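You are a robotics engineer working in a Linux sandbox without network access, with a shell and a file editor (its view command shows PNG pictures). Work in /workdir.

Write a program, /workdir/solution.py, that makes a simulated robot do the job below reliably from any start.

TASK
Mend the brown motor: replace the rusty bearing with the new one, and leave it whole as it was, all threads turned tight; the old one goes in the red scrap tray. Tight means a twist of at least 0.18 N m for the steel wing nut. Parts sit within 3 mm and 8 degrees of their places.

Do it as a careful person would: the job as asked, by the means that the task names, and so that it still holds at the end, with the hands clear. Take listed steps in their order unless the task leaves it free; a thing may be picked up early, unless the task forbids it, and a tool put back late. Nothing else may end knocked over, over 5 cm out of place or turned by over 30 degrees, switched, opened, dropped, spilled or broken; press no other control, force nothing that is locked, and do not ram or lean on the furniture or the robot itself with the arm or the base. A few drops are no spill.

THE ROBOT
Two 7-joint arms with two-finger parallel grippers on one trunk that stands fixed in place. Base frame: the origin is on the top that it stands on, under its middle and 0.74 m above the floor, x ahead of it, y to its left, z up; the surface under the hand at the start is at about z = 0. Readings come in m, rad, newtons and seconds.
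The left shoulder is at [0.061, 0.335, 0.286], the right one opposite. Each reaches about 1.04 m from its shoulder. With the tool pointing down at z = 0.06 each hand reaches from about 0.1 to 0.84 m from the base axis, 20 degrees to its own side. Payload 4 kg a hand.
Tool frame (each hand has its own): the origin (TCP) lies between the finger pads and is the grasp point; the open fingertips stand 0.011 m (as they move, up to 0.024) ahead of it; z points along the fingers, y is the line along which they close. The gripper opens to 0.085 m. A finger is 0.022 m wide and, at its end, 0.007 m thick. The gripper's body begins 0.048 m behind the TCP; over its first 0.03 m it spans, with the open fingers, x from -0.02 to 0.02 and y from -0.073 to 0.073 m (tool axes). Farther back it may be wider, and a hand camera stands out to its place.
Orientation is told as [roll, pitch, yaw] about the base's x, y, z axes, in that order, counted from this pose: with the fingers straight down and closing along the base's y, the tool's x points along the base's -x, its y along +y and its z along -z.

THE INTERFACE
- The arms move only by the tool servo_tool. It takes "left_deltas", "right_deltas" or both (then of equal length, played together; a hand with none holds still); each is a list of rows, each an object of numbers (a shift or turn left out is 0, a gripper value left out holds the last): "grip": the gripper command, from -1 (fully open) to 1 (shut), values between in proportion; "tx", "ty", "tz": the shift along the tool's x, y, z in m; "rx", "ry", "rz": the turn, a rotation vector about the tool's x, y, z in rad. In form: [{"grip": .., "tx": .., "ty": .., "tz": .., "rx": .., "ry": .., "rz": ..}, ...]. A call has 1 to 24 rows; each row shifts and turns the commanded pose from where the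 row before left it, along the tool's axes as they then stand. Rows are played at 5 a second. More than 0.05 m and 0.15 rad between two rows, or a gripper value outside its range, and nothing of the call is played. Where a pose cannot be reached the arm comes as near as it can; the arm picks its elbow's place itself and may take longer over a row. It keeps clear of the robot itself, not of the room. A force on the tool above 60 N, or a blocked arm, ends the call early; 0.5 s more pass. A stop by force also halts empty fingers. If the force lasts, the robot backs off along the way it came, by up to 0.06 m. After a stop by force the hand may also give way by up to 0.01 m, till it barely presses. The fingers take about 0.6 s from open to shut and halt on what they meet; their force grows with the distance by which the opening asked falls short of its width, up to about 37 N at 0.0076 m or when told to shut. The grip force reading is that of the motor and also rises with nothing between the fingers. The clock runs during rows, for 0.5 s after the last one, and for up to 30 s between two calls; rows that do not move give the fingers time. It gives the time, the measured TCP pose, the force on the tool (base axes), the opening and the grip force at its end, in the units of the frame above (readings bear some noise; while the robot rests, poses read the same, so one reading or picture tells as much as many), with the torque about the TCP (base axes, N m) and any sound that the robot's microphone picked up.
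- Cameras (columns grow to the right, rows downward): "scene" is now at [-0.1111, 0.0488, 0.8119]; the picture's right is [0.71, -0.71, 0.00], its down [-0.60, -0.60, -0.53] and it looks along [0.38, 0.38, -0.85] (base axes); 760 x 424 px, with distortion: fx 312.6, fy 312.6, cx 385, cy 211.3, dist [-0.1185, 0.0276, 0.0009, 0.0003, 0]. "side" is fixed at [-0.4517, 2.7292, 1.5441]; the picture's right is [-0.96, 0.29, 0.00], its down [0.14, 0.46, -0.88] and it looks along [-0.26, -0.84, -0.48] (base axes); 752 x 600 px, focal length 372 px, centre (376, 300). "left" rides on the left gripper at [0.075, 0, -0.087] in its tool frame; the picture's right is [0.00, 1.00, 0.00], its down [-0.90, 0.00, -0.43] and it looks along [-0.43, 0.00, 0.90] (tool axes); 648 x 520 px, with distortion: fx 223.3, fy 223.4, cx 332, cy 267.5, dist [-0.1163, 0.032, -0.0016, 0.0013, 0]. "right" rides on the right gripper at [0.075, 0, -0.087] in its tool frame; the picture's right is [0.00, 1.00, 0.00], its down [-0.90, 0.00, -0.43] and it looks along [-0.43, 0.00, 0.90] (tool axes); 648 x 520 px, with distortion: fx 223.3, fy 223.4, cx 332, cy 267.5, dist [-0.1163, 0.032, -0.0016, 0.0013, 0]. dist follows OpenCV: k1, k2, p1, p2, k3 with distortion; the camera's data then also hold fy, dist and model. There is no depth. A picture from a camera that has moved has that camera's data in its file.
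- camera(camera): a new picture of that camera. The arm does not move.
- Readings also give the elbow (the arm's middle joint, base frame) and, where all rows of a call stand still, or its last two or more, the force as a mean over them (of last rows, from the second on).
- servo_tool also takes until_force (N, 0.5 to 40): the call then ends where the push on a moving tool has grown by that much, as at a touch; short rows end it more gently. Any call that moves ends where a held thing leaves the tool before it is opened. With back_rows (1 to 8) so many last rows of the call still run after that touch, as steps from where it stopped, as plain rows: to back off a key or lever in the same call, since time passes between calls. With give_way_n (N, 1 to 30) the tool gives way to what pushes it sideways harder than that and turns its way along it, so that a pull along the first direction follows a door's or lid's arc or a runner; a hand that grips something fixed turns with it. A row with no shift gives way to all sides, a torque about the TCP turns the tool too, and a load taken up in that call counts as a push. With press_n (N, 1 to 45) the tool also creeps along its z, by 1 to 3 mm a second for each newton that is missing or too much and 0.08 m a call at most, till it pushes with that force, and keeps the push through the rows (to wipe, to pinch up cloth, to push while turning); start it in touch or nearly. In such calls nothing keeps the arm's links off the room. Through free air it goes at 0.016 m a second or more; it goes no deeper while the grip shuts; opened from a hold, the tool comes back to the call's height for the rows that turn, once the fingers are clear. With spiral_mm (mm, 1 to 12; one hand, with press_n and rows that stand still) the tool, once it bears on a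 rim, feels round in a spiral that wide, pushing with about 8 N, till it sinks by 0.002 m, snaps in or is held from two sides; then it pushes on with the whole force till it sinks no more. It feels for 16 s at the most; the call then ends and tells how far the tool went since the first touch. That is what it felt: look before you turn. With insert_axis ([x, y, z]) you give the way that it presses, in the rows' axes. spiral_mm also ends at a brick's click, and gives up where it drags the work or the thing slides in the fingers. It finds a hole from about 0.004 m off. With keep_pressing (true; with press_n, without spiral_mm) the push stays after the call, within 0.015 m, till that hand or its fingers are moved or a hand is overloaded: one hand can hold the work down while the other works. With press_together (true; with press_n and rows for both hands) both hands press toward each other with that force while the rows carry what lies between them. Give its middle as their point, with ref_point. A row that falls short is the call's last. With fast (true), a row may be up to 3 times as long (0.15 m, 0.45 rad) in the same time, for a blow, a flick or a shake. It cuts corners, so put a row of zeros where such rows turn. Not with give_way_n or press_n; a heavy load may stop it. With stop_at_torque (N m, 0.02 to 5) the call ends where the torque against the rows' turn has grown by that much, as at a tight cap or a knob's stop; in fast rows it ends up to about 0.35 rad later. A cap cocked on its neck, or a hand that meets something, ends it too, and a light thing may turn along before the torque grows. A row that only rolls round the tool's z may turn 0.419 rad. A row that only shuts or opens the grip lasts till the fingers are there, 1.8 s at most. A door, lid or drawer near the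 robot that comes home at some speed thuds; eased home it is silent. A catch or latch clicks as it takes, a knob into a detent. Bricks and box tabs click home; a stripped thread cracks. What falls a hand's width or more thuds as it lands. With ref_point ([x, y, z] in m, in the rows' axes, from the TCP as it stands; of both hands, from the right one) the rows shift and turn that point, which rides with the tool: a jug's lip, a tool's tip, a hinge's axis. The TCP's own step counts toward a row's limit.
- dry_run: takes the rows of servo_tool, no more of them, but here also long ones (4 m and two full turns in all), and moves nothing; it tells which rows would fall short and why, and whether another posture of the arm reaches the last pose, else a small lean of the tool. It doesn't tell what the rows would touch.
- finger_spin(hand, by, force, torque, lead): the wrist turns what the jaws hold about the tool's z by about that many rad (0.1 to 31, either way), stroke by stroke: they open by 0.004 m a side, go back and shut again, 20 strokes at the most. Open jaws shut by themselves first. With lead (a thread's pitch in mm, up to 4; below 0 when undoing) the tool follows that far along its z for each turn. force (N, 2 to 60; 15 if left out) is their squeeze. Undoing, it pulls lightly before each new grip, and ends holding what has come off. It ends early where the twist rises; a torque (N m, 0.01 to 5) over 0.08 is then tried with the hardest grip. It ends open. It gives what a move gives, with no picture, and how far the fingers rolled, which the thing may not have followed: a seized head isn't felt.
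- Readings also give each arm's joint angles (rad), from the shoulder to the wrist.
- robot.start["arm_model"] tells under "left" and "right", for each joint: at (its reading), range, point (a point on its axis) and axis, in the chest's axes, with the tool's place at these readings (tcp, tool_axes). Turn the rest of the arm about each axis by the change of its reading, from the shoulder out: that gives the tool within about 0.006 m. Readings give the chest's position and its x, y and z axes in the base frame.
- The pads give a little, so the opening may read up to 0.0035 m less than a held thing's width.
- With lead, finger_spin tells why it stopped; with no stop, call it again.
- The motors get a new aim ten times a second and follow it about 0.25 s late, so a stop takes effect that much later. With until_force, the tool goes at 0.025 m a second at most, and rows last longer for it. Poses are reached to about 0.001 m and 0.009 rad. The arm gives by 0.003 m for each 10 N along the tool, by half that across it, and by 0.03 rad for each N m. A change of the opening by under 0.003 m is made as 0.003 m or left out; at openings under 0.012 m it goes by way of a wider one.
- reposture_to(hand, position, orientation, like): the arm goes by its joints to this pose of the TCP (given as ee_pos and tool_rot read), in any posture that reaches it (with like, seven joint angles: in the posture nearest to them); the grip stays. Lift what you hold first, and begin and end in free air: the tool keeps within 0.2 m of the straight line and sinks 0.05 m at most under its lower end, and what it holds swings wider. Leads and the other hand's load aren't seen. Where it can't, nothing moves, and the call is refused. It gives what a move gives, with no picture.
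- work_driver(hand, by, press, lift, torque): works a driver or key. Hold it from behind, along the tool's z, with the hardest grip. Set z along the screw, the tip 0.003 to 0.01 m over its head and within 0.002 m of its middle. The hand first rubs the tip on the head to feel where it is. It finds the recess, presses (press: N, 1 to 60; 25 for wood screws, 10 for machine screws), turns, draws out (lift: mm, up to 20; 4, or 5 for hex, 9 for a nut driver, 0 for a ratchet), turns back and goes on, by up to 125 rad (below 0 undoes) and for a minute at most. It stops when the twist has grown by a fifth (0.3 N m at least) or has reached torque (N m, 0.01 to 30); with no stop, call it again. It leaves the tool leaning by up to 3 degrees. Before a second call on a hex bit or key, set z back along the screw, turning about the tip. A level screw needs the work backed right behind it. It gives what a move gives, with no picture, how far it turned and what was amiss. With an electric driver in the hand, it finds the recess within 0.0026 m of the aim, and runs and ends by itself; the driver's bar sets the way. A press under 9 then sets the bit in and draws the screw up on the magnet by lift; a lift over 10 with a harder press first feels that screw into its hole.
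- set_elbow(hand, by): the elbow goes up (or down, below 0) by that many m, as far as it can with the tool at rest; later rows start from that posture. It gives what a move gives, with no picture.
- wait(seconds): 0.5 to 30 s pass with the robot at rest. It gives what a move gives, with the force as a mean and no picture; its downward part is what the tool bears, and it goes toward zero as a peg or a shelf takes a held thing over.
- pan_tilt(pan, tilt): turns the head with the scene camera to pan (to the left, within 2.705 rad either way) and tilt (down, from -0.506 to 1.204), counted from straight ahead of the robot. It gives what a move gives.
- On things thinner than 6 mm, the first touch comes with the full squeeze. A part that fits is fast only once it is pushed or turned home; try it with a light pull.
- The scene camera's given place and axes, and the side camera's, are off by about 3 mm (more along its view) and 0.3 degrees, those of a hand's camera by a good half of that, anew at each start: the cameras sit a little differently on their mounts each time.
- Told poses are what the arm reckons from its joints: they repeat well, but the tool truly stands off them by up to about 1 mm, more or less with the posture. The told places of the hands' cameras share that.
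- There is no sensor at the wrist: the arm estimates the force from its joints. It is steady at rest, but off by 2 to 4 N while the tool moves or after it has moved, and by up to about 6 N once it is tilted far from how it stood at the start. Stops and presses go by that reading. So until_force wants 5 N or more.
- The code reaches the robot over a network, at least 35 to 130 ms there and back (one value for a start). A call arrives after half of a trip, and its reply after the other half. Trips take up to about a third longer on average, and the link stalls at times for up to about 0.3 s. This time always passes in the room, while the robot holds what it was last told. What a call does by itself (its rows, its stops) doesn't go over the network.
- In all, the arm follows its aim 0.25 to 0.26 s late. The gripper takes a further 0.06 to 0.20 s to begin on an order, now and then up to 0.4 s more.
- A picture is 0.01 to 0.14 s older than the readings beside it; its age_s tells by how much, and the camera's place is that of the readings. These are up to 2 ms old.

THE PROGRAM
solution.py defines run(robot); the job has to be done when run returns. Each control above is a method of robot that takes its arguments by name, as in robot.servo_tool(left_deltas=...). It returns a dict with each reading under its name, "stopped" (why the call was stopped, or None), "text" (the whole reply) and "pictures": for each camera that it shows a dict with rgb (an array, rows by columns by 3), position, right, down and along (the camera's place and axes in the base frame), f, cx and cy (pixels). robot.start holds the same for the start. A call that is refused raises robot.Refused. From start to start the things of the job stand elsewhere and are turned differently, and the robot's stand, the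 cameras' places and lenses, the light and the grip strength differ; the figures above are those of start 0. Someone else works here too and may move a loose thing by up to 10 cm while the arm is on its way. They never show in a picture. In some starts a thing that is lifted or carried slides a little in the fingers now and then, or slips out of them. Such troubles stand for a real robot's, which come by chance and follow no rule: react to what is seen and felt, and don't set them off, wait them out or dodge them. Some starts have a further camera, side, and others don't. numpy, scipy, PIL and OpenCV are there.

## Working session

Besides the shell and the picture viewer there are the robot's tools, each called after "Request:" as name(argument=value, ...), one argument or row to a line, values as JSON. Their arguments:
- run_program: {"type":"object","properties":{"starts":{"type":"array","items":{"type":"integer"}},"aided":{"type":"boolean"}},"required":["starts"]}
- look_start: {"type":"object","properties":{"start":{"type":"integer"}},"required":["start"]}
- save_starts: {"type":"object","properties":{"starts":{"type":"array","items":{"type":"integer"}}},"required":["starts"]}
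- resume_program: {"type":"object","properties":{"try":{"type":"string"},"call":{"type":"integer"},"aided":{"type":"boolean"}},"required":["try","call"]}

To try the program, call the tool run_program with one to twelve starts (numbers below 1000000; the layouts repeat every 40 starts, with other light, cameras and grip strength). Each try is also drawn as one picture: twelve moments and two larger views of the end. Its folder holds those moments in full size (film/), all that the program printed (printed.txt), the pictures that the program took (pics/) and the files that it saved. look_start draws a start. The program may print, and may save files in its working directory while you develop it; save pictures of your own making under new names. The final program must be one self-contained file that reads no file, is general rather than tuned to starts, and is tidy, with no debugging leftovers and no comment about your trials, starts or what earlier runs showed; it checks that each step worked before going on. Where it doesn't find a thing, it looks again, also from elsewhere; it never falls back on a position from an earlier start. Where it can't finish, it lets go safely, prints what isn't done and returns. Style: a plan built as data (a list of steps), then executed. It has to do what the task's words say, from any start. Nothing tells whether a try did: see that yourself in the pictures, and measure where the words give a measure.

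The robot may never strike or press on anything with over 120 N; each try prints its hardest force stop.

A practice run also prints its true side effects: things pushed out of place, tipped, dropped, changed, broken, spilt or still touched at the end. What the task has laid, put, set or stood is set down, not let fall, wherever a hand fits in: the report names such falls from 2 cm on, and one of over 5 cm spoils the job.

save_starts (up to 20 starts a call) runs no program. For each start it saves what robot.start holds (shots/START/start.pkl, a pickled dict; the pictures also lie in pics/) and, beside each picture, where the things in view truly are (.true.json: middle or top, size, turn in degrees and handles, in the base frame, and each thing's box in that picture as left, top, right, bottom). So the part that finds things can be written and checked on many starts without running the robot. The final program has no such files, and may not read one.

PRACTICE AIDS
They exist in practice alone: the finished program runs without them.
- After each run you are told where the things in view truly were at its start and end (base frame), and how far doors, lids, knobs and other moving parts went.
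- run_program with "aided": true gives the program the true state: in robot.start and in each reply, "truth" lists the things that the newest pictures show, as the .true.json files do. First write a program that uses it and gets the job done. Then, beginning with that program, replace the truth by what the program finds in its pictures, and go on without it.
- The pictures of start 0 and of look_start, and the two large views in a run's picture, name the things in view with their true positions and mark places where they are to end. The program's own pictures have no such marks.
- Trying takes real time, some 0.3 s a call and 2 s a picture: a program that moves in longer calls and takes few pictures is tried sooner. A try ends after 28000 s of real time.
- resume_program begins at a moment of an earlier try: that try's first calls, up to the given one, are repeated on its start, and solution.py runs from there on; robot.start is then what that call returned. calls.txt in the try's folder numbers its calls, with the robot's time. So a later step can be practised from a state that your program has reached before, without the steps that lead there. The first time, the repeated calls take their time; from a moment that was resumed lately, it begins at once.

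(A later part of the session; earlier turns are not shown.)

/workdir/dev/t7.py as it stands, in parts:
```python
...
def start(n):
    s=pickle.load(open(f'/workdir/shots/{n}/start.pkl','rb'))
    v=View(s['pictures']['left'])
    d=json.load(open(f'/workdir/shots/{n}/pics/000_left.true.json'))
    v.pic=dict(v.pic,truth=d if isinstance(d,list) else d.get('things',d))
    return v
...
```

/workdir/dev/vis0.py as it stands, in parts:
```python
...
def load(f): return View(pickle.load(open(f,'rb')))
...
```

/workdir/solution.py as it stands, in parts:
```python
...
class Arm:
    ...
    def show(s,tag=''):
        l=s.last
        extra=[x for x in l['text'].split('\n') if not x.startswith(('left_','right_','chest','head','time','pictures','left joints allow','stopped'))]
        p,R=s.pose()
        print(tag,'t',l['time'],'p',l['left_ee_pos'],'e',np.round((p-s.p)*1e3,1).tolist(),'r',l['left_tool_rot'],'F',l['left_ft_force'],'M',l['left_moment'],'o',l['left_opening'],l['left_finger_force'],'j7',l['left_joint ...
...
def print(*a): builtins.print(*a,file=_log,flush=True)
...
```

View /workdir/v/a.png

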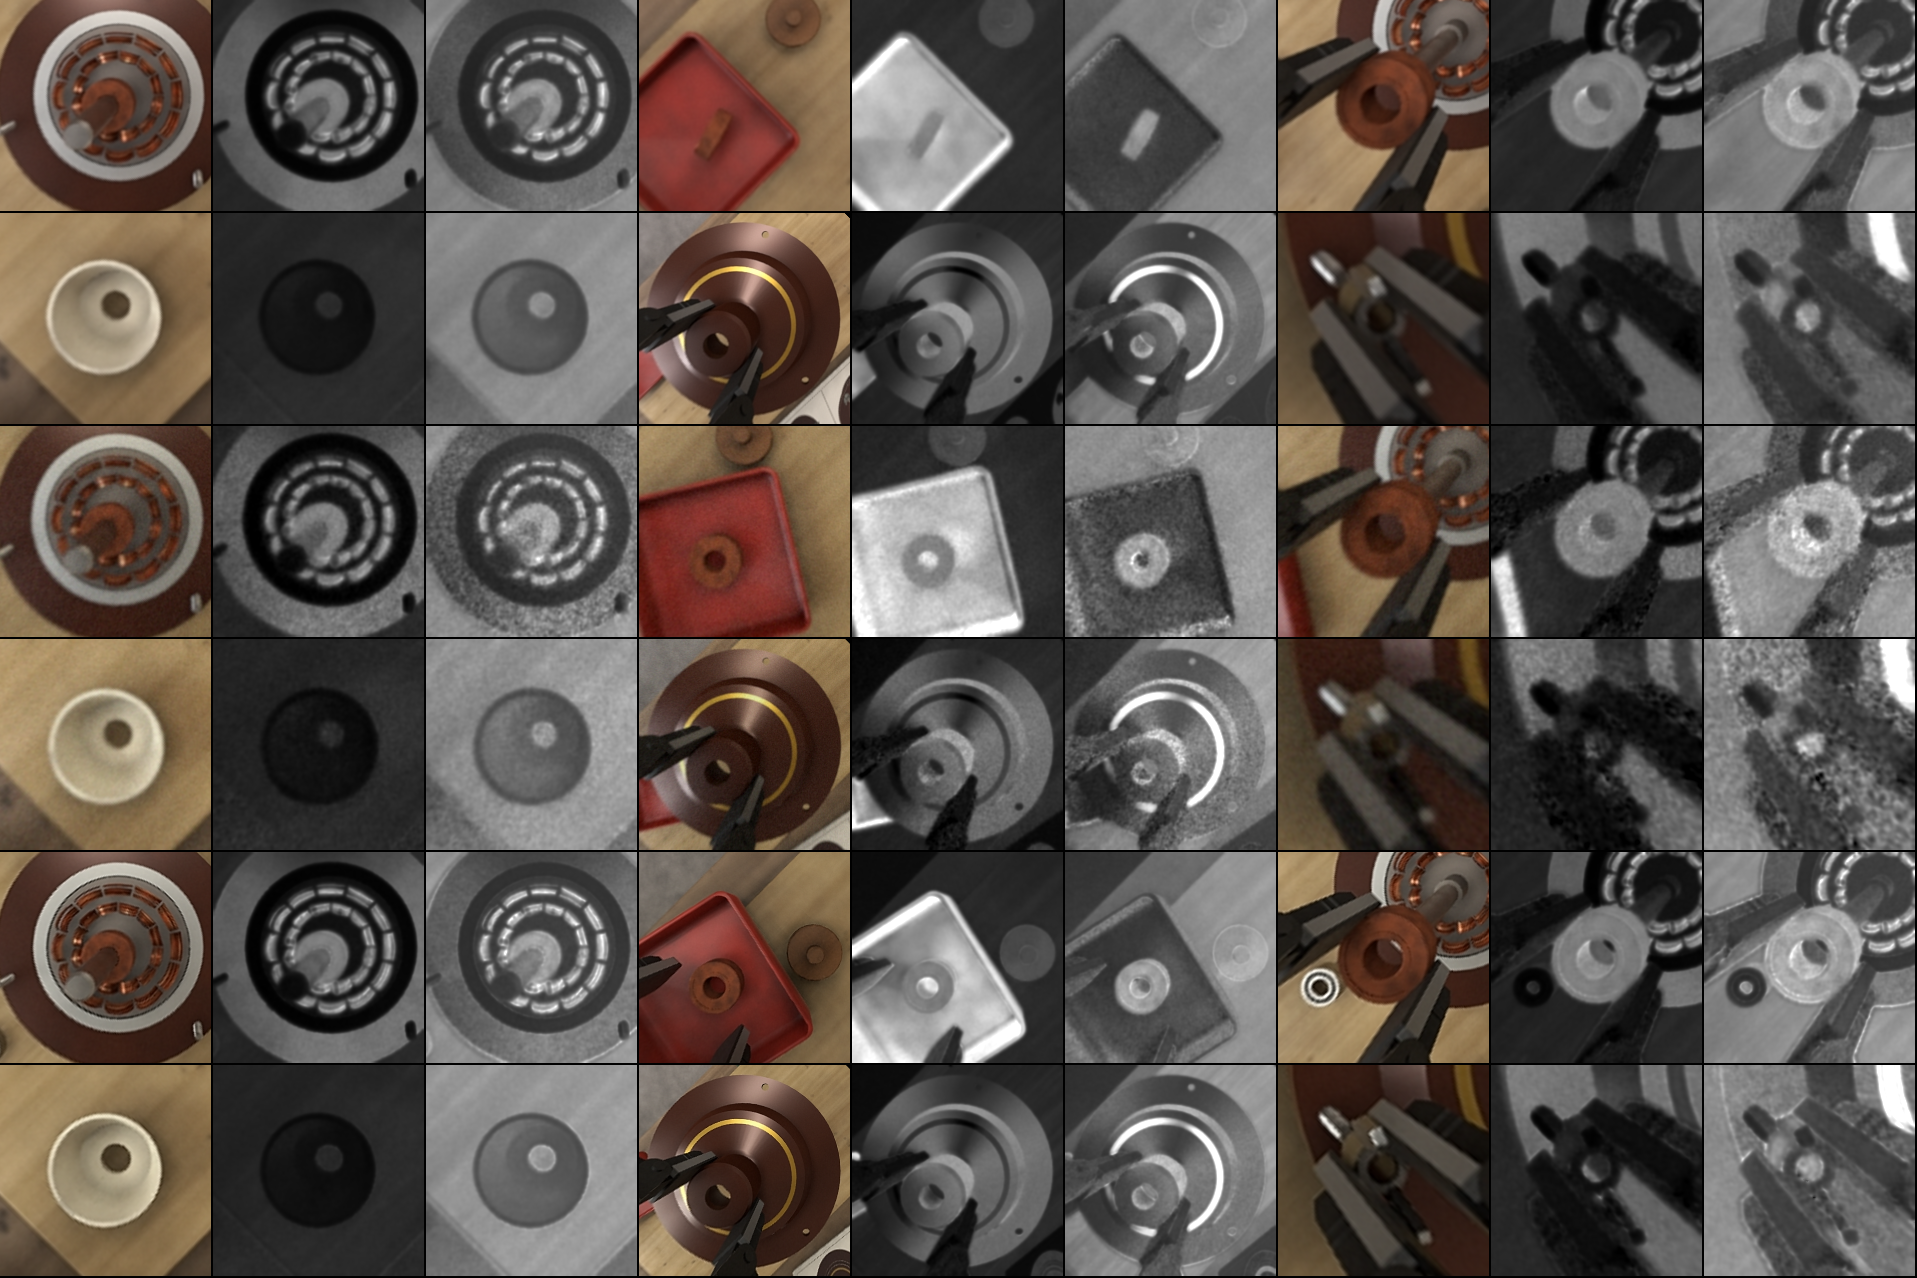

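View /workdir/v/b.png

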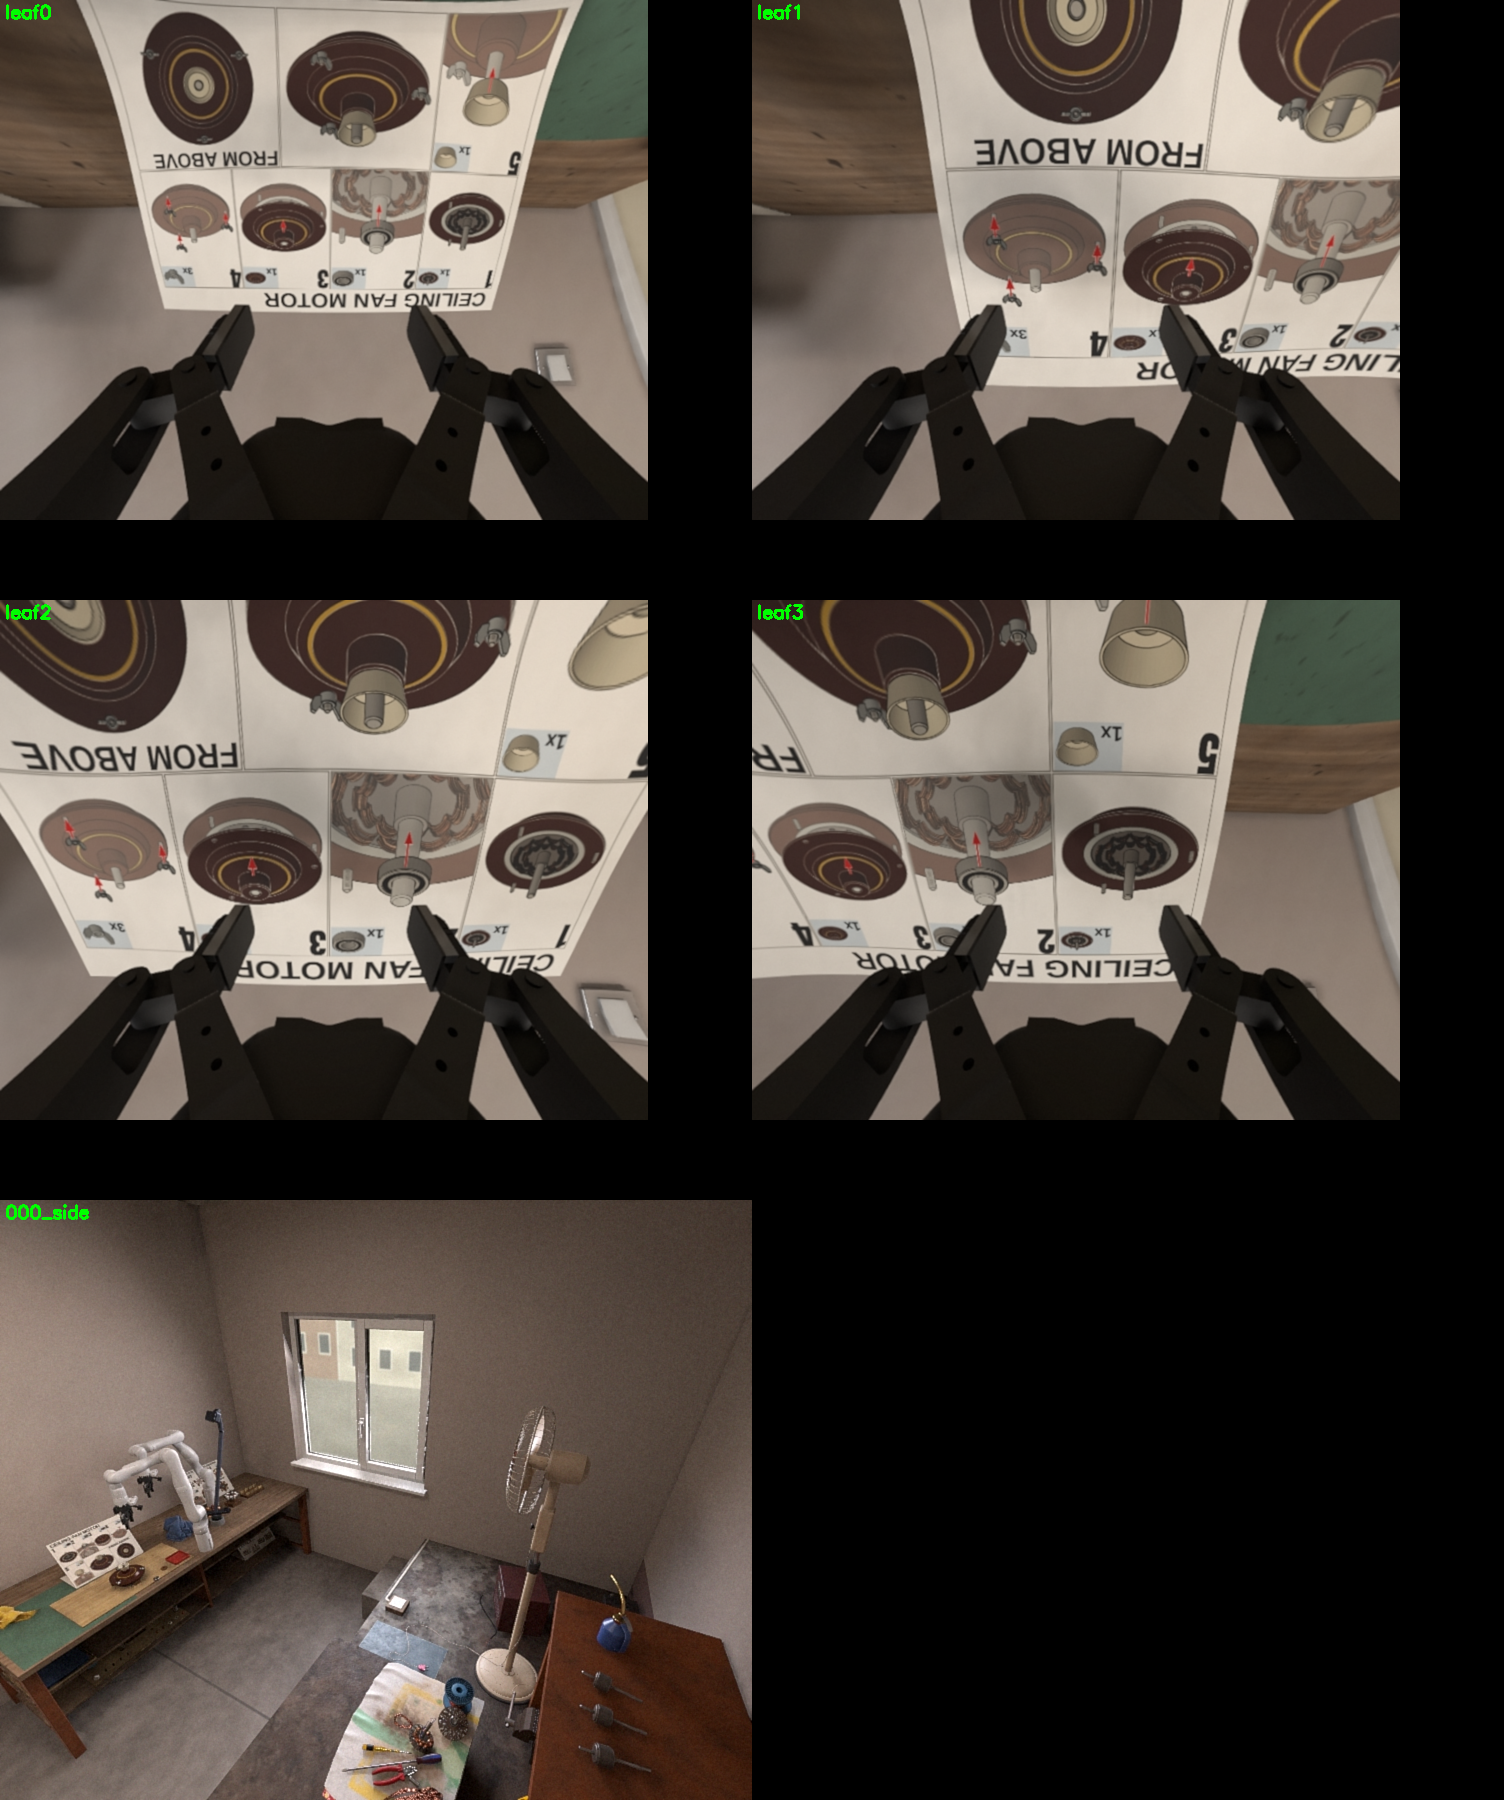

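```bash
cd /workdir
mkdir -p src; cat > src/a_vision.py <<'E'
"""Mend the brown motor: swap its rusty bearing for the new one and close it up tight.

The left arm does the work, guided by its hand camera and by touch.
Lengths are in metres, angles in radians, places in the base frame.
"""
from collections import namedtuple
from dataclasses import dataclass

import cv2
import numpy as np
from scipy.ndimage import gaussian_filter
from scipy.optimize import least_squares
from scipy.spatial.transform import Rotation

UP = np.array([0.0, 0.0, 1.0])
THIRD = 2 * np.pi / 3

# ------------------------------------------------------------------ what the things are like

BOARD_TOP = 0.009
BOARD_MIDDLE = np.array([0.0, -0.015])      # along and across the board, from the motor's axis
BOARD_HALF = np.array([0.35, 0.17])
BOARD_COLOUR = np.array([180.0, 148.0, 95.0])
TRAY_SIDE, TRAY_FLOOR, TRAY_RIM = 0.11, 0.013, 0.031
MOTOR_RADIUS, SHAFT_TOP = 0.096, 0.13
STUD_CIRCLE, STUD_TOP = 0.0864, 0.0648
THREAD_PITCH, THREAD_LENGTH = 0.001, 0.006
WING = ((0.009, 0.0125), (0.011, 0.015), (0.013, 0.0175))   # its upper edge: radius, height

# A round thing is found by the mean of a picture feature over rings about its axis (bands),
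# and measured by the circles at which a feature rises or falls outward (edges).
Band = namedtuple("Band", "feature inner outer weight")
Edge = namedtuple("Edge", "feature radius height rise")
Pose = namedtuple("Pose", "foot axis score")


@dataclass(frozen=True)
class Kind:
    radius: float
    face: float             # height over the foot of the plane in which the bands lie
    bands: tuple
    edges: tuple = ()
    clear_score: float = 0.2
    seat: float = 0.0       # height of the foot in the whole motor
    entry: float = 0.0      # height of the foot at which it meets its shaft or stud
    hang: float = 0.0       # how far under the TCP the foot is held
    width: float = 0.0      # between the pads
    gap: float = 0.0        # opening with which the fingers pass it
    squeeze: float = 0.0    # opening asked for to hold it


MOTOR = Kind(
    radius=MOTOR_RADIUS, face=0.0, seat=0.0484,
    bands=(Band("light", 0.057, 0.065, 1), Band("light", 0.068, 0.080, -1)),
    edges=(Edge("blue", 0.0660, 0.0, -1), Edge("blue", 0.0559, 0.0, 1)))
COVER = Kind(
    radius=MOTOR_RADIUS, face=0.0171, seat=0.048, entry=0.086,
    hang=0.052, width=0.045, gap=0.07,
    bands=(Band("green", 0.0485, 0.052, 1), Band("green", 0.036, 0.046, -0.5),
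           Band("green", 0.055, 0.090, -0.8), Band("green", 0.099, 0.106, 0.3)),
    edges=(Edge("gold", 0.0479, 0.0173, 1), Edge("gold", 0.0525, 0.0170, -1),
           Edge("gold", 0.0958, 0.0029, 1)))
CANOPY = Kind(
    radius=0.0275, face=0.024, seat=0.096, entry=SHAFT_TOP,
    hang=0.032, width=0.053, gap=0.075, squeeze=0.045,
    bands=(Band("light", 0.025, 0.027, 1), Band("light", 0.029, 0.034, -0.7),
           Band("light", 0.018, 0.023, -0.3)),
    edges=(Edge("blue", 0.02726, 0.0242, -1), Edge("blue", 0.02474, 0.0242, 1)))
NEW_BEARING = Kind(
    radius=0.0175, face=0.011, seat=0.068, entry=SHAFT_TOP,
    hang=0.025, width=0.034, gap=0.05,
    bands=(Band("light", 0.0080, 0.0102, 0.5), Band("light", 0.0113, 0.0136, -1),
           Band("light", 0.0147, 0.0168, 0.5),
           Band("grey", 0.008, 0.017, 0.5), Band("grey", 0.020, 0.025, -0.5)),
    edges=(Edge("blue", 0.01408, 0.0109, 1), Edge("blue", 0.01075, 0.0109, -1)))
RUSTY_BEARING = Kind(
    radius=0.0175, face=0.011, seat=0.068, entry=SHAFT_TOP,
    hang=0.024, width=0.034, gap=0.05,
    bands=(Band("rust", 0.011, 0.0175, 1), Band("rust", 0.0175, 0.022, -1)))
NUT = Kind(
    radius=0.0145, face=0.010, seat=0.051, entry=STUD_TOP,
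    hang=0.027, width=0.0125, gap=0.024,
    bands=(Band("grey", 0.0035, 0.0066, 1), Band("grey", 0.0066, 0.010, -1)))
STUD_BANDS = (Band("grey", 0.0, 0.0028, 1), Band("grey", 0.0028, 0.0055, -1))
HOLE_BANDS = (Band("green", 0.0, 0.0032, 1), Band("green", 0.0036, 0.0065, -1))

# ------------------------------------------------------------------ geometry


def polar(radius, angle):
    angle = np.asarray(angle, float)
    return radius * np.stack([np.cos(angle), np.sin(angle), 0 * angle], -1)


def at_height(point, z):
    return np.array([point[0], point[1], z])


def apart(a, b):
    """Distance seen from above."""
    return np.linalg.norm(np.asarray(a)[..., :2] - np.asarray(b)[..., :2], axis=-1)


def nearest_alike(angle, near, period):
    return angle + period * np.round((near - angle) / period)


def tilt_of(axis):
    return np.arccos(np.clip(axis[2], -1, 1))


def plane_axes(axis):
    first = np.cross([0.0, 1.0, 0.0], axis)
    first /= np.linalg.norm(first)
    return first, np.cross(axis, first)


def plane_grid(centre, axis, count, step):
    first, second = plane_axes(axis)
    line = np.arange(-count, count + 1) * step
    return centre + line[None, :, None] * first + line[:, None, None] * second


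TILTED_AXES = [UP] + [np.cos(tilt) * UP + polar(np.sin(tilt), side)
                      for tilt in (0.25, 0.5) for side in np.arange(8) * np.pi / 4]

# ------------------------------------------------------------------ pictures


class View:
    """A picture of the hand camera, with its colours balanced and its mount error taken out."""

    FINGER_SLOPE = 0.085    # the fingers stand in the picture below this ray

    def __init__(self, picture, mount, gains):
        self.rgb = (picture["rgb"] * gains).astype(np.float32)
        self.told_place = np.array(picture["position"], float)
        self.told_axes = Rotation.from_matrix(
            np.column_stack([picture["right"], picture["down"], picture["along"]])).as_matrix()
        self.focal = np.array([picture["f"], picture.get("fy", picture["f"])])
        self.middle = np.array([picture["cx"], picture["cy"]])
        self.lens = picture.get("dist", np.zeros(5))
        self.shows_hand = False
        self.remount(mount)
        red, green, blue = np.log(cv2.GaussianBlur(self.rgb, (0, 0), 0.5) + 8).transpose(2, 0, 1)
        self.features = {
            "rgb": self.rgb,
            "blue": self.rgb[..., 2].copy(),
            "gold": self.rgb[..., 1] - 0.9 * self.rgb[..., 2],
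            "light": blue.copy(),
            "grey": blue - red,
            "red": red - green,
            "yellow": green - blue,
            "green": 2 * green - red - blue,
            "rust": np.clip(np.minimum(red - green - 0.3, green - blue - 0.2), 0, 0.3) / 0.5,
        }

    def remount(self, mount):
        self.place = self.told_place + self.told_axes @ mount[:3]
        self.axes = self.told_axes @ Rotation.from_rotvec(mount[3:]).as_matrix()

    def rays(self, points):
        local = (points - self.place) @ self.axes
        return np.clip(local / np.maximum(local[..., 2:], 1e-3), -4, 4)

    def pixels(self, points):
        x, y, _ = np.moveaxis(self.rays(points), -1, 0)
        k1, k2, p1, p2, k3 = self.lens
        r2 = x * x + y * y
        radial = 1 + r2 * (k1 + r2 * (k2 + r2 * k3))
        bent = np.stack([x * radial + 2 * p1 * x * y + p2 * (r2 + 2 * x * x),
                         y * radial + 2 * p2 * x * y + p1 * (r2 + 2 * y * y)], -1)
        return (bent * self.focal + self.middle).astype(np.float32)

    def sees(self, points):
        pixels = self.pixels(points)
        inside = np.all((pixels > 2) & (pixels < np.array(self.rgb.shape[1::-1]) - 3), -1)
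        return inside & (self.shows_hand | (self.rays(points)[..., 1] < self.FINGER_SLOPE))

    def sample(self, feature, points):
        return cv2.remap(self.features[feature], self.pixels(points), None, cv2.INTER_CUBIC)

    def pixel_size(self, point):
        return np.linalg.norm(point - self.place) / self.focal[0]

    def band_scores(self, bands, centre, axis, span, step):
        """The points of a plane about centre, and how well the bands fit about each."""
        pad = int(max(band.outer for band in bands) / step) + 2
        points = plane_grid(centre, axis, int(span / step) + pad, step)
        seen = self.sees(points).astype(np.float32)
        radius = np.hypot(*np.mgrid[-pad:pad + 1, -pad:pad + 1]) * step
        samples = {name: self.sample(name, points) * seen for name in {b.feature for b in bands}}
        scores, shown = 0, True
        for band in bands:
            ring = (np.clip((radius - band.inner) / step + 0.5, 0, 1)
                    * np.clip((band.outer - radius) / step + 0.5, 0, 1))
            ring /= ring.sum()
            share = cv2.filter2D(seen, -1, ring)
            mean = cv2.filter2D(samples[band.feature], -1, ring) / np.maximum(share, 0.01)
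            scores, shown = scores + band.weight * mean, shown & (share > 0.6)
        return points[pad:-pad, pad:-pad], (scores * shown)[pad:-pad, pad:-pad]

    def trace(self, edge, foot, axis, reach, count):
        """The rays to an edge, looked for within reach of where it should be."""
        centre = foot + edge.height * axis
        step = self.pixel_size(centre) / 3
        radii = edge.radius + np.arange(-reach - 6 * step, reach + 6 * step, step)
        spokes = polar(1, np.arange(3 * count) * THIRD / count)[:, :2] @ np.array(plane_axes(axis))
        profiles = self.sample(edge.feature, centre + spokes[:, None] * radii[:, None])
        profiles = gaussian_filter(profiles, (1.2, 2), mode=("wrap", "nearest"))[::3]
        slopes, radii = edge.rise * np.gradient(profiles, axis=1)[:, 5:-5], radii[5:-5]
        best = np.clip(slopes.argmax(1), 1, len(radii) - 2)
        before, peak, after = (slopes[np.arange(count), best + k] for k in (-1, 0, 1))
        shift = 0.5 * (before - after) / np.minimum(before - 2 * peak + after, -1e-9)
        points = centre + spokes[::3] * (radii[best] + step * np.clip(shift, -1, 1))[:, None]
        sharp = (peak >= np.maximum(before, after)) & (peak > 0.25 * np.percentile(peak, 75))
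        return self.rays(points[sharp & (peak > 0) & self.sees(points)])

    def misses(self, rays, edge, foot, axis):
        """By how many pixels the rays miss the edge."""
        centre = foot + edge.height * axis
        ways = rays @ self.axes.T
        hits = self.place + ways * (((centre - self.place) @ axis) / (ways @ axis))[:, None]
        return (np.linalg.norm(hits - centre, axis=1) - edge.radius) / self.pixel_size(centre)


def best_match(views, bands, face, near, span, step, heights=None, axes=(UP,), allowed=None):
    """The pose about near at which the bands fit all views best."""
    best = Pose(np.array(near, float), UP, -np.inf)
    for height in [near[2]] if heights is None else heights:
        for axis in axes:
            centre = at_height(near, height + face)
            maps = [view.band_scores(bands, centre, axis, span, step) for view in views]
            feet, scores = maps[0][0] - face * axis, np.mean([m[1] for m in maps], 0)
            if allowed is not None:
                scores = np.where(allowed(feet), scores, -np.inf)
            index = np.unravel_index(scores.argmax(), scores.shape)
            if scores[index] > best.score:
                best = Pose(feet[index], axis, float(scores[index]))
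    return best


def fit_edges(views, edges, pose, freedoms, count=90):
    """Refine a pose in its first freedoms of x, y, z and two tilts.

    The score is the share of the circles that was seen where the pose has them.
    """
    def posed(change):
        change = np.r_[change, np.zeros(6 - freedoms)]
        return pose.foot + change[:3], Rotation.from_rotvec(30 * change[3:]).apply(pose.axis)

    def misses(change):
        foot, axis = posed(change)
        return np.concatenate([view.misses(rays, edge, foot, axis) for view, edge, rays in traces])

    change = np.zeros(freedoms)
    for reach in (0.002, 0.0013, 0.001):
        traces = [(view, edge, view.trace(edge, *posed(change), reach, count))
                  for view in views for edge in edges]
        if sum(len(rays) for _, _, rays in traces) < 20:
            return pose._replace(score=0.0)
        change = least_squares(misses, change, loss="cauchy", f_scale=0.4, x_scale=0.001).x
    return Pose(*posed(change), np.sum(np.abs(misses(change)) < 0.6) / (count * len(traces)))


def fit_mount(views, foot, mount):
    """The camera's mount error and the motor's place, from views of the closed motor."""
    traces = []
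    for view in views:
        rough = best_match([view], COVER.bands, COVER.face, foot, 0.02, 0.001)
        own = fit_edges([view], COVER.edges, rough, 3)
        traces += [(view, edge, view.trace(edge, own.foot, UP, 0.001, 90)) for edge in COVER.edges]

    def misses(values):
        for view in views:
            view.remount(values[:6])
        centre = at_height(values[6:], COVER.seat)
        return np.concatenate([view.misses(rays, edge, centre, UP) for view, edge, rays in traces]
                              + [values[:3] / 0.007, values[3:6] / 0.005])

    values = np.r_[mount, foot[:2]]
    for scale in (3.0, 0.5):
        values = least_squares(misses, values, loss="cauchy", f_scale=scale, x_scale=0.001).x
    return values[:6], at_height(values[6:], 0), np.median(np.abs(misses(values)))


def threefold_angle(view, bands, centre, axis=UP):
    """The angle of three like spots on the stud circle, and how clearly they show."""
    step = 0.0004
    _, scores = view.band_scores(bands, centre, axis, STUD_CIRCLE + 0.003, step)
    angles = np.arange(0, THIRD, 0.0005)
    spots = polar(STUD_CIRCLE / step, angles + THIRD * np.arange(3)[:, None])[..., :2]
    along = cv2.remap(scores, (spots + len(scores) // 2).astype(np.float32), None, cv2.INTER_CUBIC)
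    total = np.clip(along, 0, None).sum(0)
    return angles[total.argmax()], total.max() - np.median(total)


def wing_angle(view, foot):
    """The direction of an upright nut's wings."""
    angles = np.arange(0, np.pi, 0.02)
    wings = np.stack([foot + polar(side * radius, angles) + height * UP
                      for radius, height in WING for side in (1, -1)])
    return angles[gaussian_filter(view.sample("grey", wings).mean(0), 2, mode="wrap").argmax()]


def find_tray(view, near, span):
    """The middle of the red tray's floor, or None."""
    step = 0.002
    points = plane_grid(at_height(near, (TRAY_RIM + TRAY_FLOOR) / 2), UP, int(span / step), step)
    red = (view.sample("red", points) > 0.62) & (view.sample("yellow", points) < 0.35)
    red = cv2.morphologyEx((red & view.sees(points)).astype(np.uint8), cv2.MORPH_OPEN, np.ones((3, 3)))
    outlines, _ = cv2.findContours(red, cv2.RETR_EXTERNAL, cv2.CHAIN_APPROX_NONE)
    for outline in sorted(outlines, key=cv2.contourArea, reverse=True):
        middle, sides, _ = cv2.minAreaRect(outline)
        if (np.all(np.abs(np.array(sides) * step - TRAY_SIDE) < 0.018)
                and cv2.contourArea(outline) > 0.7 * sides[0] * sides[1]):
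            return at_height(points[0, 0] + np.r_[middle, 0] * step, TRAY_FLOOR)
    return None


class Board:
    """The board that carries the motor, and a map of where it is bare."""

    STEP = 0.002

    def __init__(self, motor, view):
        """Turn the board's outline about the motor till it fits the wood in the view."""
        self.motor = at_height(motor, BOARD_TOP)
        self.points = plane_grid(self.motor, UP, int(0.42 / self.STEP), self.STEP)
        self.bare = np.zeros(self.points.shape[:2], bool)
        points = self.points[::2, ::2]
        wood = self.looks_bare(view, points) & (view.sample("light", points) > np.log(BOARD_COLOUR[2] * 0.75))
        votes = np.where(view.sees(points), wood - 0.5, 0)
        fits = {}
        for self.angle in np.radians(np.arange(0, 360, 0.5)):
            fits[self.angle] = votes[self.inset(points) > 0].sum()
        self.angle = max(fits, key=fits.get)

    @staticmethod
    def looks_bare(view, points):
        red, yellow = -np.diff(np.log(BOARD_COLOUR + 8))
        return ((np.abs(gaussian_filter(view.sample("red", points), 1) - red) < 0.1)
                & (np.abs(gaussian_filter(view.sample("yellow", points), 1) - yellow) < 0.13))

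    def point(self, along, across):
        return self.motor + polar(along, self.angle) + polar(across, self.angle + np.pi / 2)

    def inset(self, points):
        """How far inside the board's outline the points lie."""
        local = (points - self.motor) @ polar(1, [self.angle, self.angle + np.pi / 2]).T
        return np.min(BOARD_HALF - np.abs(local - BOARD_MIDDLE), -1)

    def update(self, view):
        below = apart(self.points, view.place) < 0.75 * (view.place[2] - BOARD_TOP)
        fresh = below & view.sees(self.points)
        self.bare[fresh] = self.looks_bare(view, self.points)[fresh]

    def room(self, discs, but=None):
        """For each map point, the distance to the nearest disc or thing seen on the board."""
        free = self.bare | (self.inset(self.points) < 0.008)
        if but is not None:
            free |= apart(self.points, but[0]) < but[1]
        for centre, radius in discs:
            free &= apart(self.points, centre) > radius
        return cv2.distanceTransform(free.astype(np.uint8), cv2.DIST_L2, 5) * self.STEP

    def read(self, grid, points):
        cells = np.round((points - self.points[0, 0])[..., :2] / self.STEP).astype(int)
        cells = np.clip(cells, 0, len(grid) - 1)
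        return grid[cells[..., 1], cells[..., 0]]


def find_motor(view, near, span):
    """The closed motor's place and the gains that balance the colours by the board round it."""
    rough = best_match([view], COVER.bands, COVER.face, at_height(near, COVER.seat), span, 0.002)
    pose = fit_edges([view], COVER.edges, rough, 3)
    if pose.score < 0.3 or abs(pose.foot[2] - COVER.seat) > 0.015:
        return None, None
    around = at_height(pose.foot, BOARD_TOP) + np.stack(
        [polar(radius, np.arange(0, 2 * np.pi, 0.05)) for radius in (0.125, 0.135, 0.145)])
    colour = np.median(view.sample("rgb", around)[view.sees(around)], 0)
    return at_height(pose.foot, 0), BOARD_COLOUR / colour

E
cat > dev/lib.py <<'E'
import sys,pickle,json,glob,os,time
exec(open('/workdir/src/a_vision.py').read())
np.set_printoptions(precision=2,suppress=True,linewidth=200)
def save(ims,cols,f='/workdir/v/a.png'):
    ims=[np.clip(i,0,255).astype(np.uint8) for i in ims]
    ims=[np.dstack([i]*3) if i.ndim==2 else i for i in ims]
    h=max(i.shape[0] for i in ims);w=max(i.shape[1] for i in ims)
    ims=[cv2.copyMakeBorder(i,0,h-i.shape[0]+2,0,w-i.shape[1]+2,0) for i in ims]
    while len(ims)%cols: ims.append(np.zeros_like(ims[0]))
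    cv2.imwrite(f,np.vstack([np.hstack(ims[i:i+cols]) for i in range(0,len(ims),cols)])[:,:,::-1])
def startpic(n):
    s=pickle.load(open(f'/workdir/shots/{n}/start.pkl','rb'))
    d=json.load(open(f'/workdir/shots/{n}/pics/000_left.true.json'))
    return dict(s['pictures']['left'],truth=d if isinstance(d,list) else d.get('things',d))
def pk(f): return pickle.load(open('/workdir/runs/'+f+'.pkl','rb'))
def truth(p,name): return [t for t in p['truth'] if name in t['name'] and 'centre' in t]
def ortho(v,c,half,res,f='rgb'): return v.sample(f,plane_grid(np.array(c,float),UP,int(half/res),res))[::-1]
E
cat > dev/u1.py <<'E'
from lib import *
ims=[]
for n in range(40):
    t0=time.time()
    p=startpic(n); v=View(p,np.zeros(6),np.ones(3))
    C=np.array(truth(p,'fan motor')[0]['centre'])
    rough = best_match([v], COVER.bands, COVER.face, at_height(v.place, COVER.seat), 0.45, 0.002)
    m,g=find_motor(v,v.place,0.45)
    if m is None: print(n,'none',rough,fit_edges([v], COVER.edges, rough, 3)); continue
    v=View(p,np.zeros(6),g); b=Board(m,v)
    T=find_tray(v,m,0.42)
    B=best_match([v],NEW_BEARING.bands,0.011,at_height(m,BOARD_TOP),0.4,0.0015,allowed=lambda f:(b.inset(f)>-0.035))
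    tb=np.array(truth(p,'new bear')[0]['centre'])
    B2=best_match([v],NEW_BEARING.bands,0.011,at_height(m,BOARD_TOP),0.4,0.0015,allowed=lambda f:(b.inset(f)>-0.035)&(apart(f,tb)>0.03))
    print(n,f'{rough.score:.2f}',(m-C)[:2]*1e3,g,np.degrees(b.angle).round(1),'tray',None if T is None else (T-truth(p,'tray')[0]['centre'])[:2]*1e3,'B',(B.foot-tb)[:2]*1e3,f'{B.score:.2f} {B2.score:.2f}',(B2.foot-m)[:2],f'{time.time()-t0:.1f}')
    if n<18:
        b.bare=b.looks_bare(v,b.points); ims.append(cv2.resize((b.bare*(155+100*(b.inset(b.points)>0))).astype(np.uint8)[::-1],(310,310),interpolation=cv2.INTER_AREA))
save(ims,6)
E
cd dev; python3 u1.py
```

```text
0 0.49 [ 1.09 -0.86] [1.07 1.06 0.95] 45.0 tray [ 0.59 -1.36] B [0.59 0.14] 0.43 0.28 [-0.08 -0.02] 3.5
1 0.51 [ 0.22 -1.33] [1.22 1.21 1.13] 44.0 tray [ 0.75 -0.45] B [ 1.72 -1.33] 0.30 0.26 [-0.07 -0.01] 3.9
2 0.47 [-1.33 -0.76] [0.96 0.99 0.93] 44.5 tray [-0.83 -1.26] B [0.67 0.24] 0.41 0.23 [-0.08 -0.02] 4.5
3 0.34 [-0.04 -1.27] [1.16 1.13 1.06] 45.0 tray [-0.03 -2.96] B [-0.54 -0.77] 0.73 0.28 [0.05 0.  ] 4.6
4 0.47 [ 1.26 -0.93] [1.02 1.01 0.92] 44.0 tray [ 0.26 -0.93] B [ 1.26 -0.43] 0.38 0.24 [-0.08 -0.02] 3.7
5 0.48 [ 0.94 -3.37] [0.87 0.9  0.85] 44.0 tray [ 1.23 -4.56] B [ 0.44 -3.37] 0.63 0.24 [-0.08 -0.01] 3.3
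6 0.49 [1.69 0.08] [1.13 1.18 1.13] 44.5 tray [5.69 2.08] B [2.19 1.08] 0.64 0.24 [ 0.08 -0.07] 4.2
7 0.46 [-3.53 -1.86] [1.05 1.08 1.09] 44.0 tray [-1.   -0.43] B [-3.03 -1.86] 0.70 0.28 [-0.08 -0.01] 4.2
8 0.54 [-1.25 -0.69] [1.08 1.17 1.22] 44.5 tray [1.99 0.63] B [-2.25 -1.69] 0.41 0.26 [ 0.05 -0.  ] 3.2
9 0.46 [-0.79 -3.58] [0.91 0.95 0.93] 44.5 tray [ 0.71 -2.08] B [-0.79 -3.08] 0.52 0.22 [-0.08 -0.03] 3.3
10 0.46 [ 0.82 -1.19] [1.03 1.03 0.95] 44.0 tray [ 0.32 -0.69] B [ 0.82 -0.19] 0.34 0.24 [-0.08 -0.02] 3.3
11 0.47 [-1.06 -5.26] [1.15 1.09 0.94] 44.5 tray [-0.56 -3.76] B [-0.06 -3.26] 0.34 0.26 [-0.08 -0.01] 3.2
12 0.47 [-0.98  0.91] [1.05 1.08 1.06] 45.0 tray [3.02 0.91] B [-0.98  1.91] 0.76 0.25 [ 0.09 -0.07] 3.5
13 0.49 [-2.75  0.95] [0.94 0.98 0.94] 45.0 tray [-3.62  0.37] B [41.75 78.45] 0.27 0.27 [-0.07 -0.01] 3.9
14 0.43 [-0.99  0.33] [0.91 0.88 0.77] 44.0 tray [ 0.51 -2.17] B [-182.49   81.83] 0.23 0.23 [-0.07 -0.02] 4.5
15 0.54 [-0.69  2.82] [1.03 1.07 1.05] 44.0 tray [1.08 5.87] B [-3.69  3.82] 0.46 0.32 [0.03 0.08] 4.0
16 0.41 [-2.14 -0.31] [0.78 0.81 0.77] 44.0 tray [-2.02 -2.16] B [110.36 -51.81] 0.23 0.23 [-0.08 -0.02] 3.7
17 none Pose(foot=array([0.47, 0.55, 0.05]), axis=array([0., 0., 1.]), score=0.11855001002550125) Pose(foot=array([0.47, 0.55, 0.04]), axis=array([0., 0., 1.]), score=np.float64(0.1037037037037037))
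18 none Pose(foot=array([0.3 , 0.35, 0.05]), axis=array([0., 0., 1.]), score=0.09135681390762329) Pose(foot=array([0.3 , 0.35, 0.05]), axis=array([0., 0., 1.]), score=np.float64(0.2111111111111111))
19 0.43 [ 1.3  -2.61] [1.03 1.04 0.99] 44.0 tray [ 2.74 -3.14] B [  39.3  -142.11] 0.27 0.27 [-0.07 -0.02] 4.3
20 0.54 [-1.37  1.89] [1.1  1.04 0.91] 43.5 tray [-1.37  1.89] B [-1.87  2.39] 0.35 0.23 [0.04 0.09] 4.7
21 none Pose(foot=array([0.47, 0.55, 0.05]), axis=array([0., 0., 1.]), score=0.19830560684204102) Pose(foot=array([0.47, 0.55, 0.05]), axis=array([0., 0., 1.]), score=np.float64(0.08518518518518518))
22 none Pose(foot=array([0.47, 0.55, 0.05]), axis=array([0., 0., 1.]), score=0.18394026160240173) Pose(foot=array([0.48, 0.55, 0.05]), axis=array([0., 0., 1.]), score=np.float64(0.15185185185185185))
23 0.41 [-3.46 -0.86] [0.89 0.9  0.84] 43.5 tray [-1.96 -1.36] B [-2.46 -2.36] 0.38 0.25 [-0.07 -0.01] 3.8
24 0.47 [-0.48 -1.22] [0.98 1.   0.95] 44.5 tray [-0.48 -1.22] B [ 0.02 -0.72] 0.65 0.25 [-0.08 -0.01] 3.9
25 0.48 [-2.83  0.21] [0.99 1.04 0.99] 45.0 tray [-1.25 -2.86] B [-2.83  0.21] 0.40 0.25 [-0.07 -0.02] 4.3
26 0.44 [ 0.03 -0.69] [1.03 1.07 1.06] 44.5 tray [3.2  2.78] B [ 0.03 -0.69] 0.85 0.27 [ 0.06 -0.01] 3.9
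27 none Pose(foot=array([0.16, 0.5 , 0.05]), axis=array([0., 0., 1.]), score=0.08908884227275848) Pose(foot=array([0.16, 0.5 , 0.05]), axis=array([0., 0., 1.]), score=np.float64(0.26666666666666666))
28 0.46 [-2.51 -1.85] [1.03 1.07 1.07] 44.5 tray [-1.01 -1.35] B [-4.01  0.65] 0.33 0.24 [-0.08 -0.01] 3.8
29 0.50 [0.79 0.71] [1.18 1.15 1.07] 44.5 tray [ 0.94 -1.86] B [-177.71   66.71] 0.24 0.24 [-0.08 -0.03] 3.4
30 none Pose(foot=array([0.45, 0.69, 0.05]), axis=array([0., 0., 1.]), score=0.10002311319112778) Pose(foot=array([0.45, 0.7 , 0.04]), axis=array([0., 0., 1.]), score=np.float64(0.18888888888888888))
31 0.45 [ 0.72 -0.68] [1.09 1.12 1.05] 45.0 tray [ 2.22 -1.18] B [ 0.72 -0.68] 0.39 0.23 [-0.08 -0.01] 3.6
32 0.50 [-2.43 -0.64] [1.05 1.12 1.09] 44.5 tray [-0.93 -0.14] B [-3.43 -0.64] 0.65 0.26 [ 0.05 -0.02] 3.7
33 0.51 [ 2.57 -0.17] [1.07 1.11 1.08] 43.5 tray [7.07 0.33] B [ 1.07 -3.17] 0.59 0.31 [ 0.05 -0.02] 4.0
34 0.45 [-1.82  0.36] [1.08 1.14 1.15] 45.0 tray [1.18 0.36] B [-2.82 -0.14] 0.61 0.27 [0.05 0.  ] 4.1
35 0.44 [-1.6   1.71] [1.19 1.25 1.26] 45.0 tray [0.97 4.12] B [-202.6    80.71] 0.27 0.27 [-0.08 -0.02] 3.9
36 0.54 [-1.64  1.01] [0.98 1.   0.96] 44.5 tray [-1.33 -0.21] B [-161.64   86.51] 0.22 0.22 [-0.08 -0.03] 4.0
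37 0.46 [-1.69 -3.21] [1.14 1.22 1.18] 45.0 tray [ 0.31 -1.21] B [-2.19 -3.71] 0.96 0.25 [0.03 0.01] 3.8
38 0.46 [-1.04 -2.78] [1.11 1.14 1.08] 44.5 tray [ 0.4 -1.5] B [-149.04  106.22] 0.25 0.25 [-0.08 -0.01] 4.0
39 0.46 [-1.56  0.15] [0.94 0.88 0.76] 45.0 tray [-1.64 -0.65] B [-1.06  0.15] 0.53 0.22 [ 0.08 -0.06] 3.3
```

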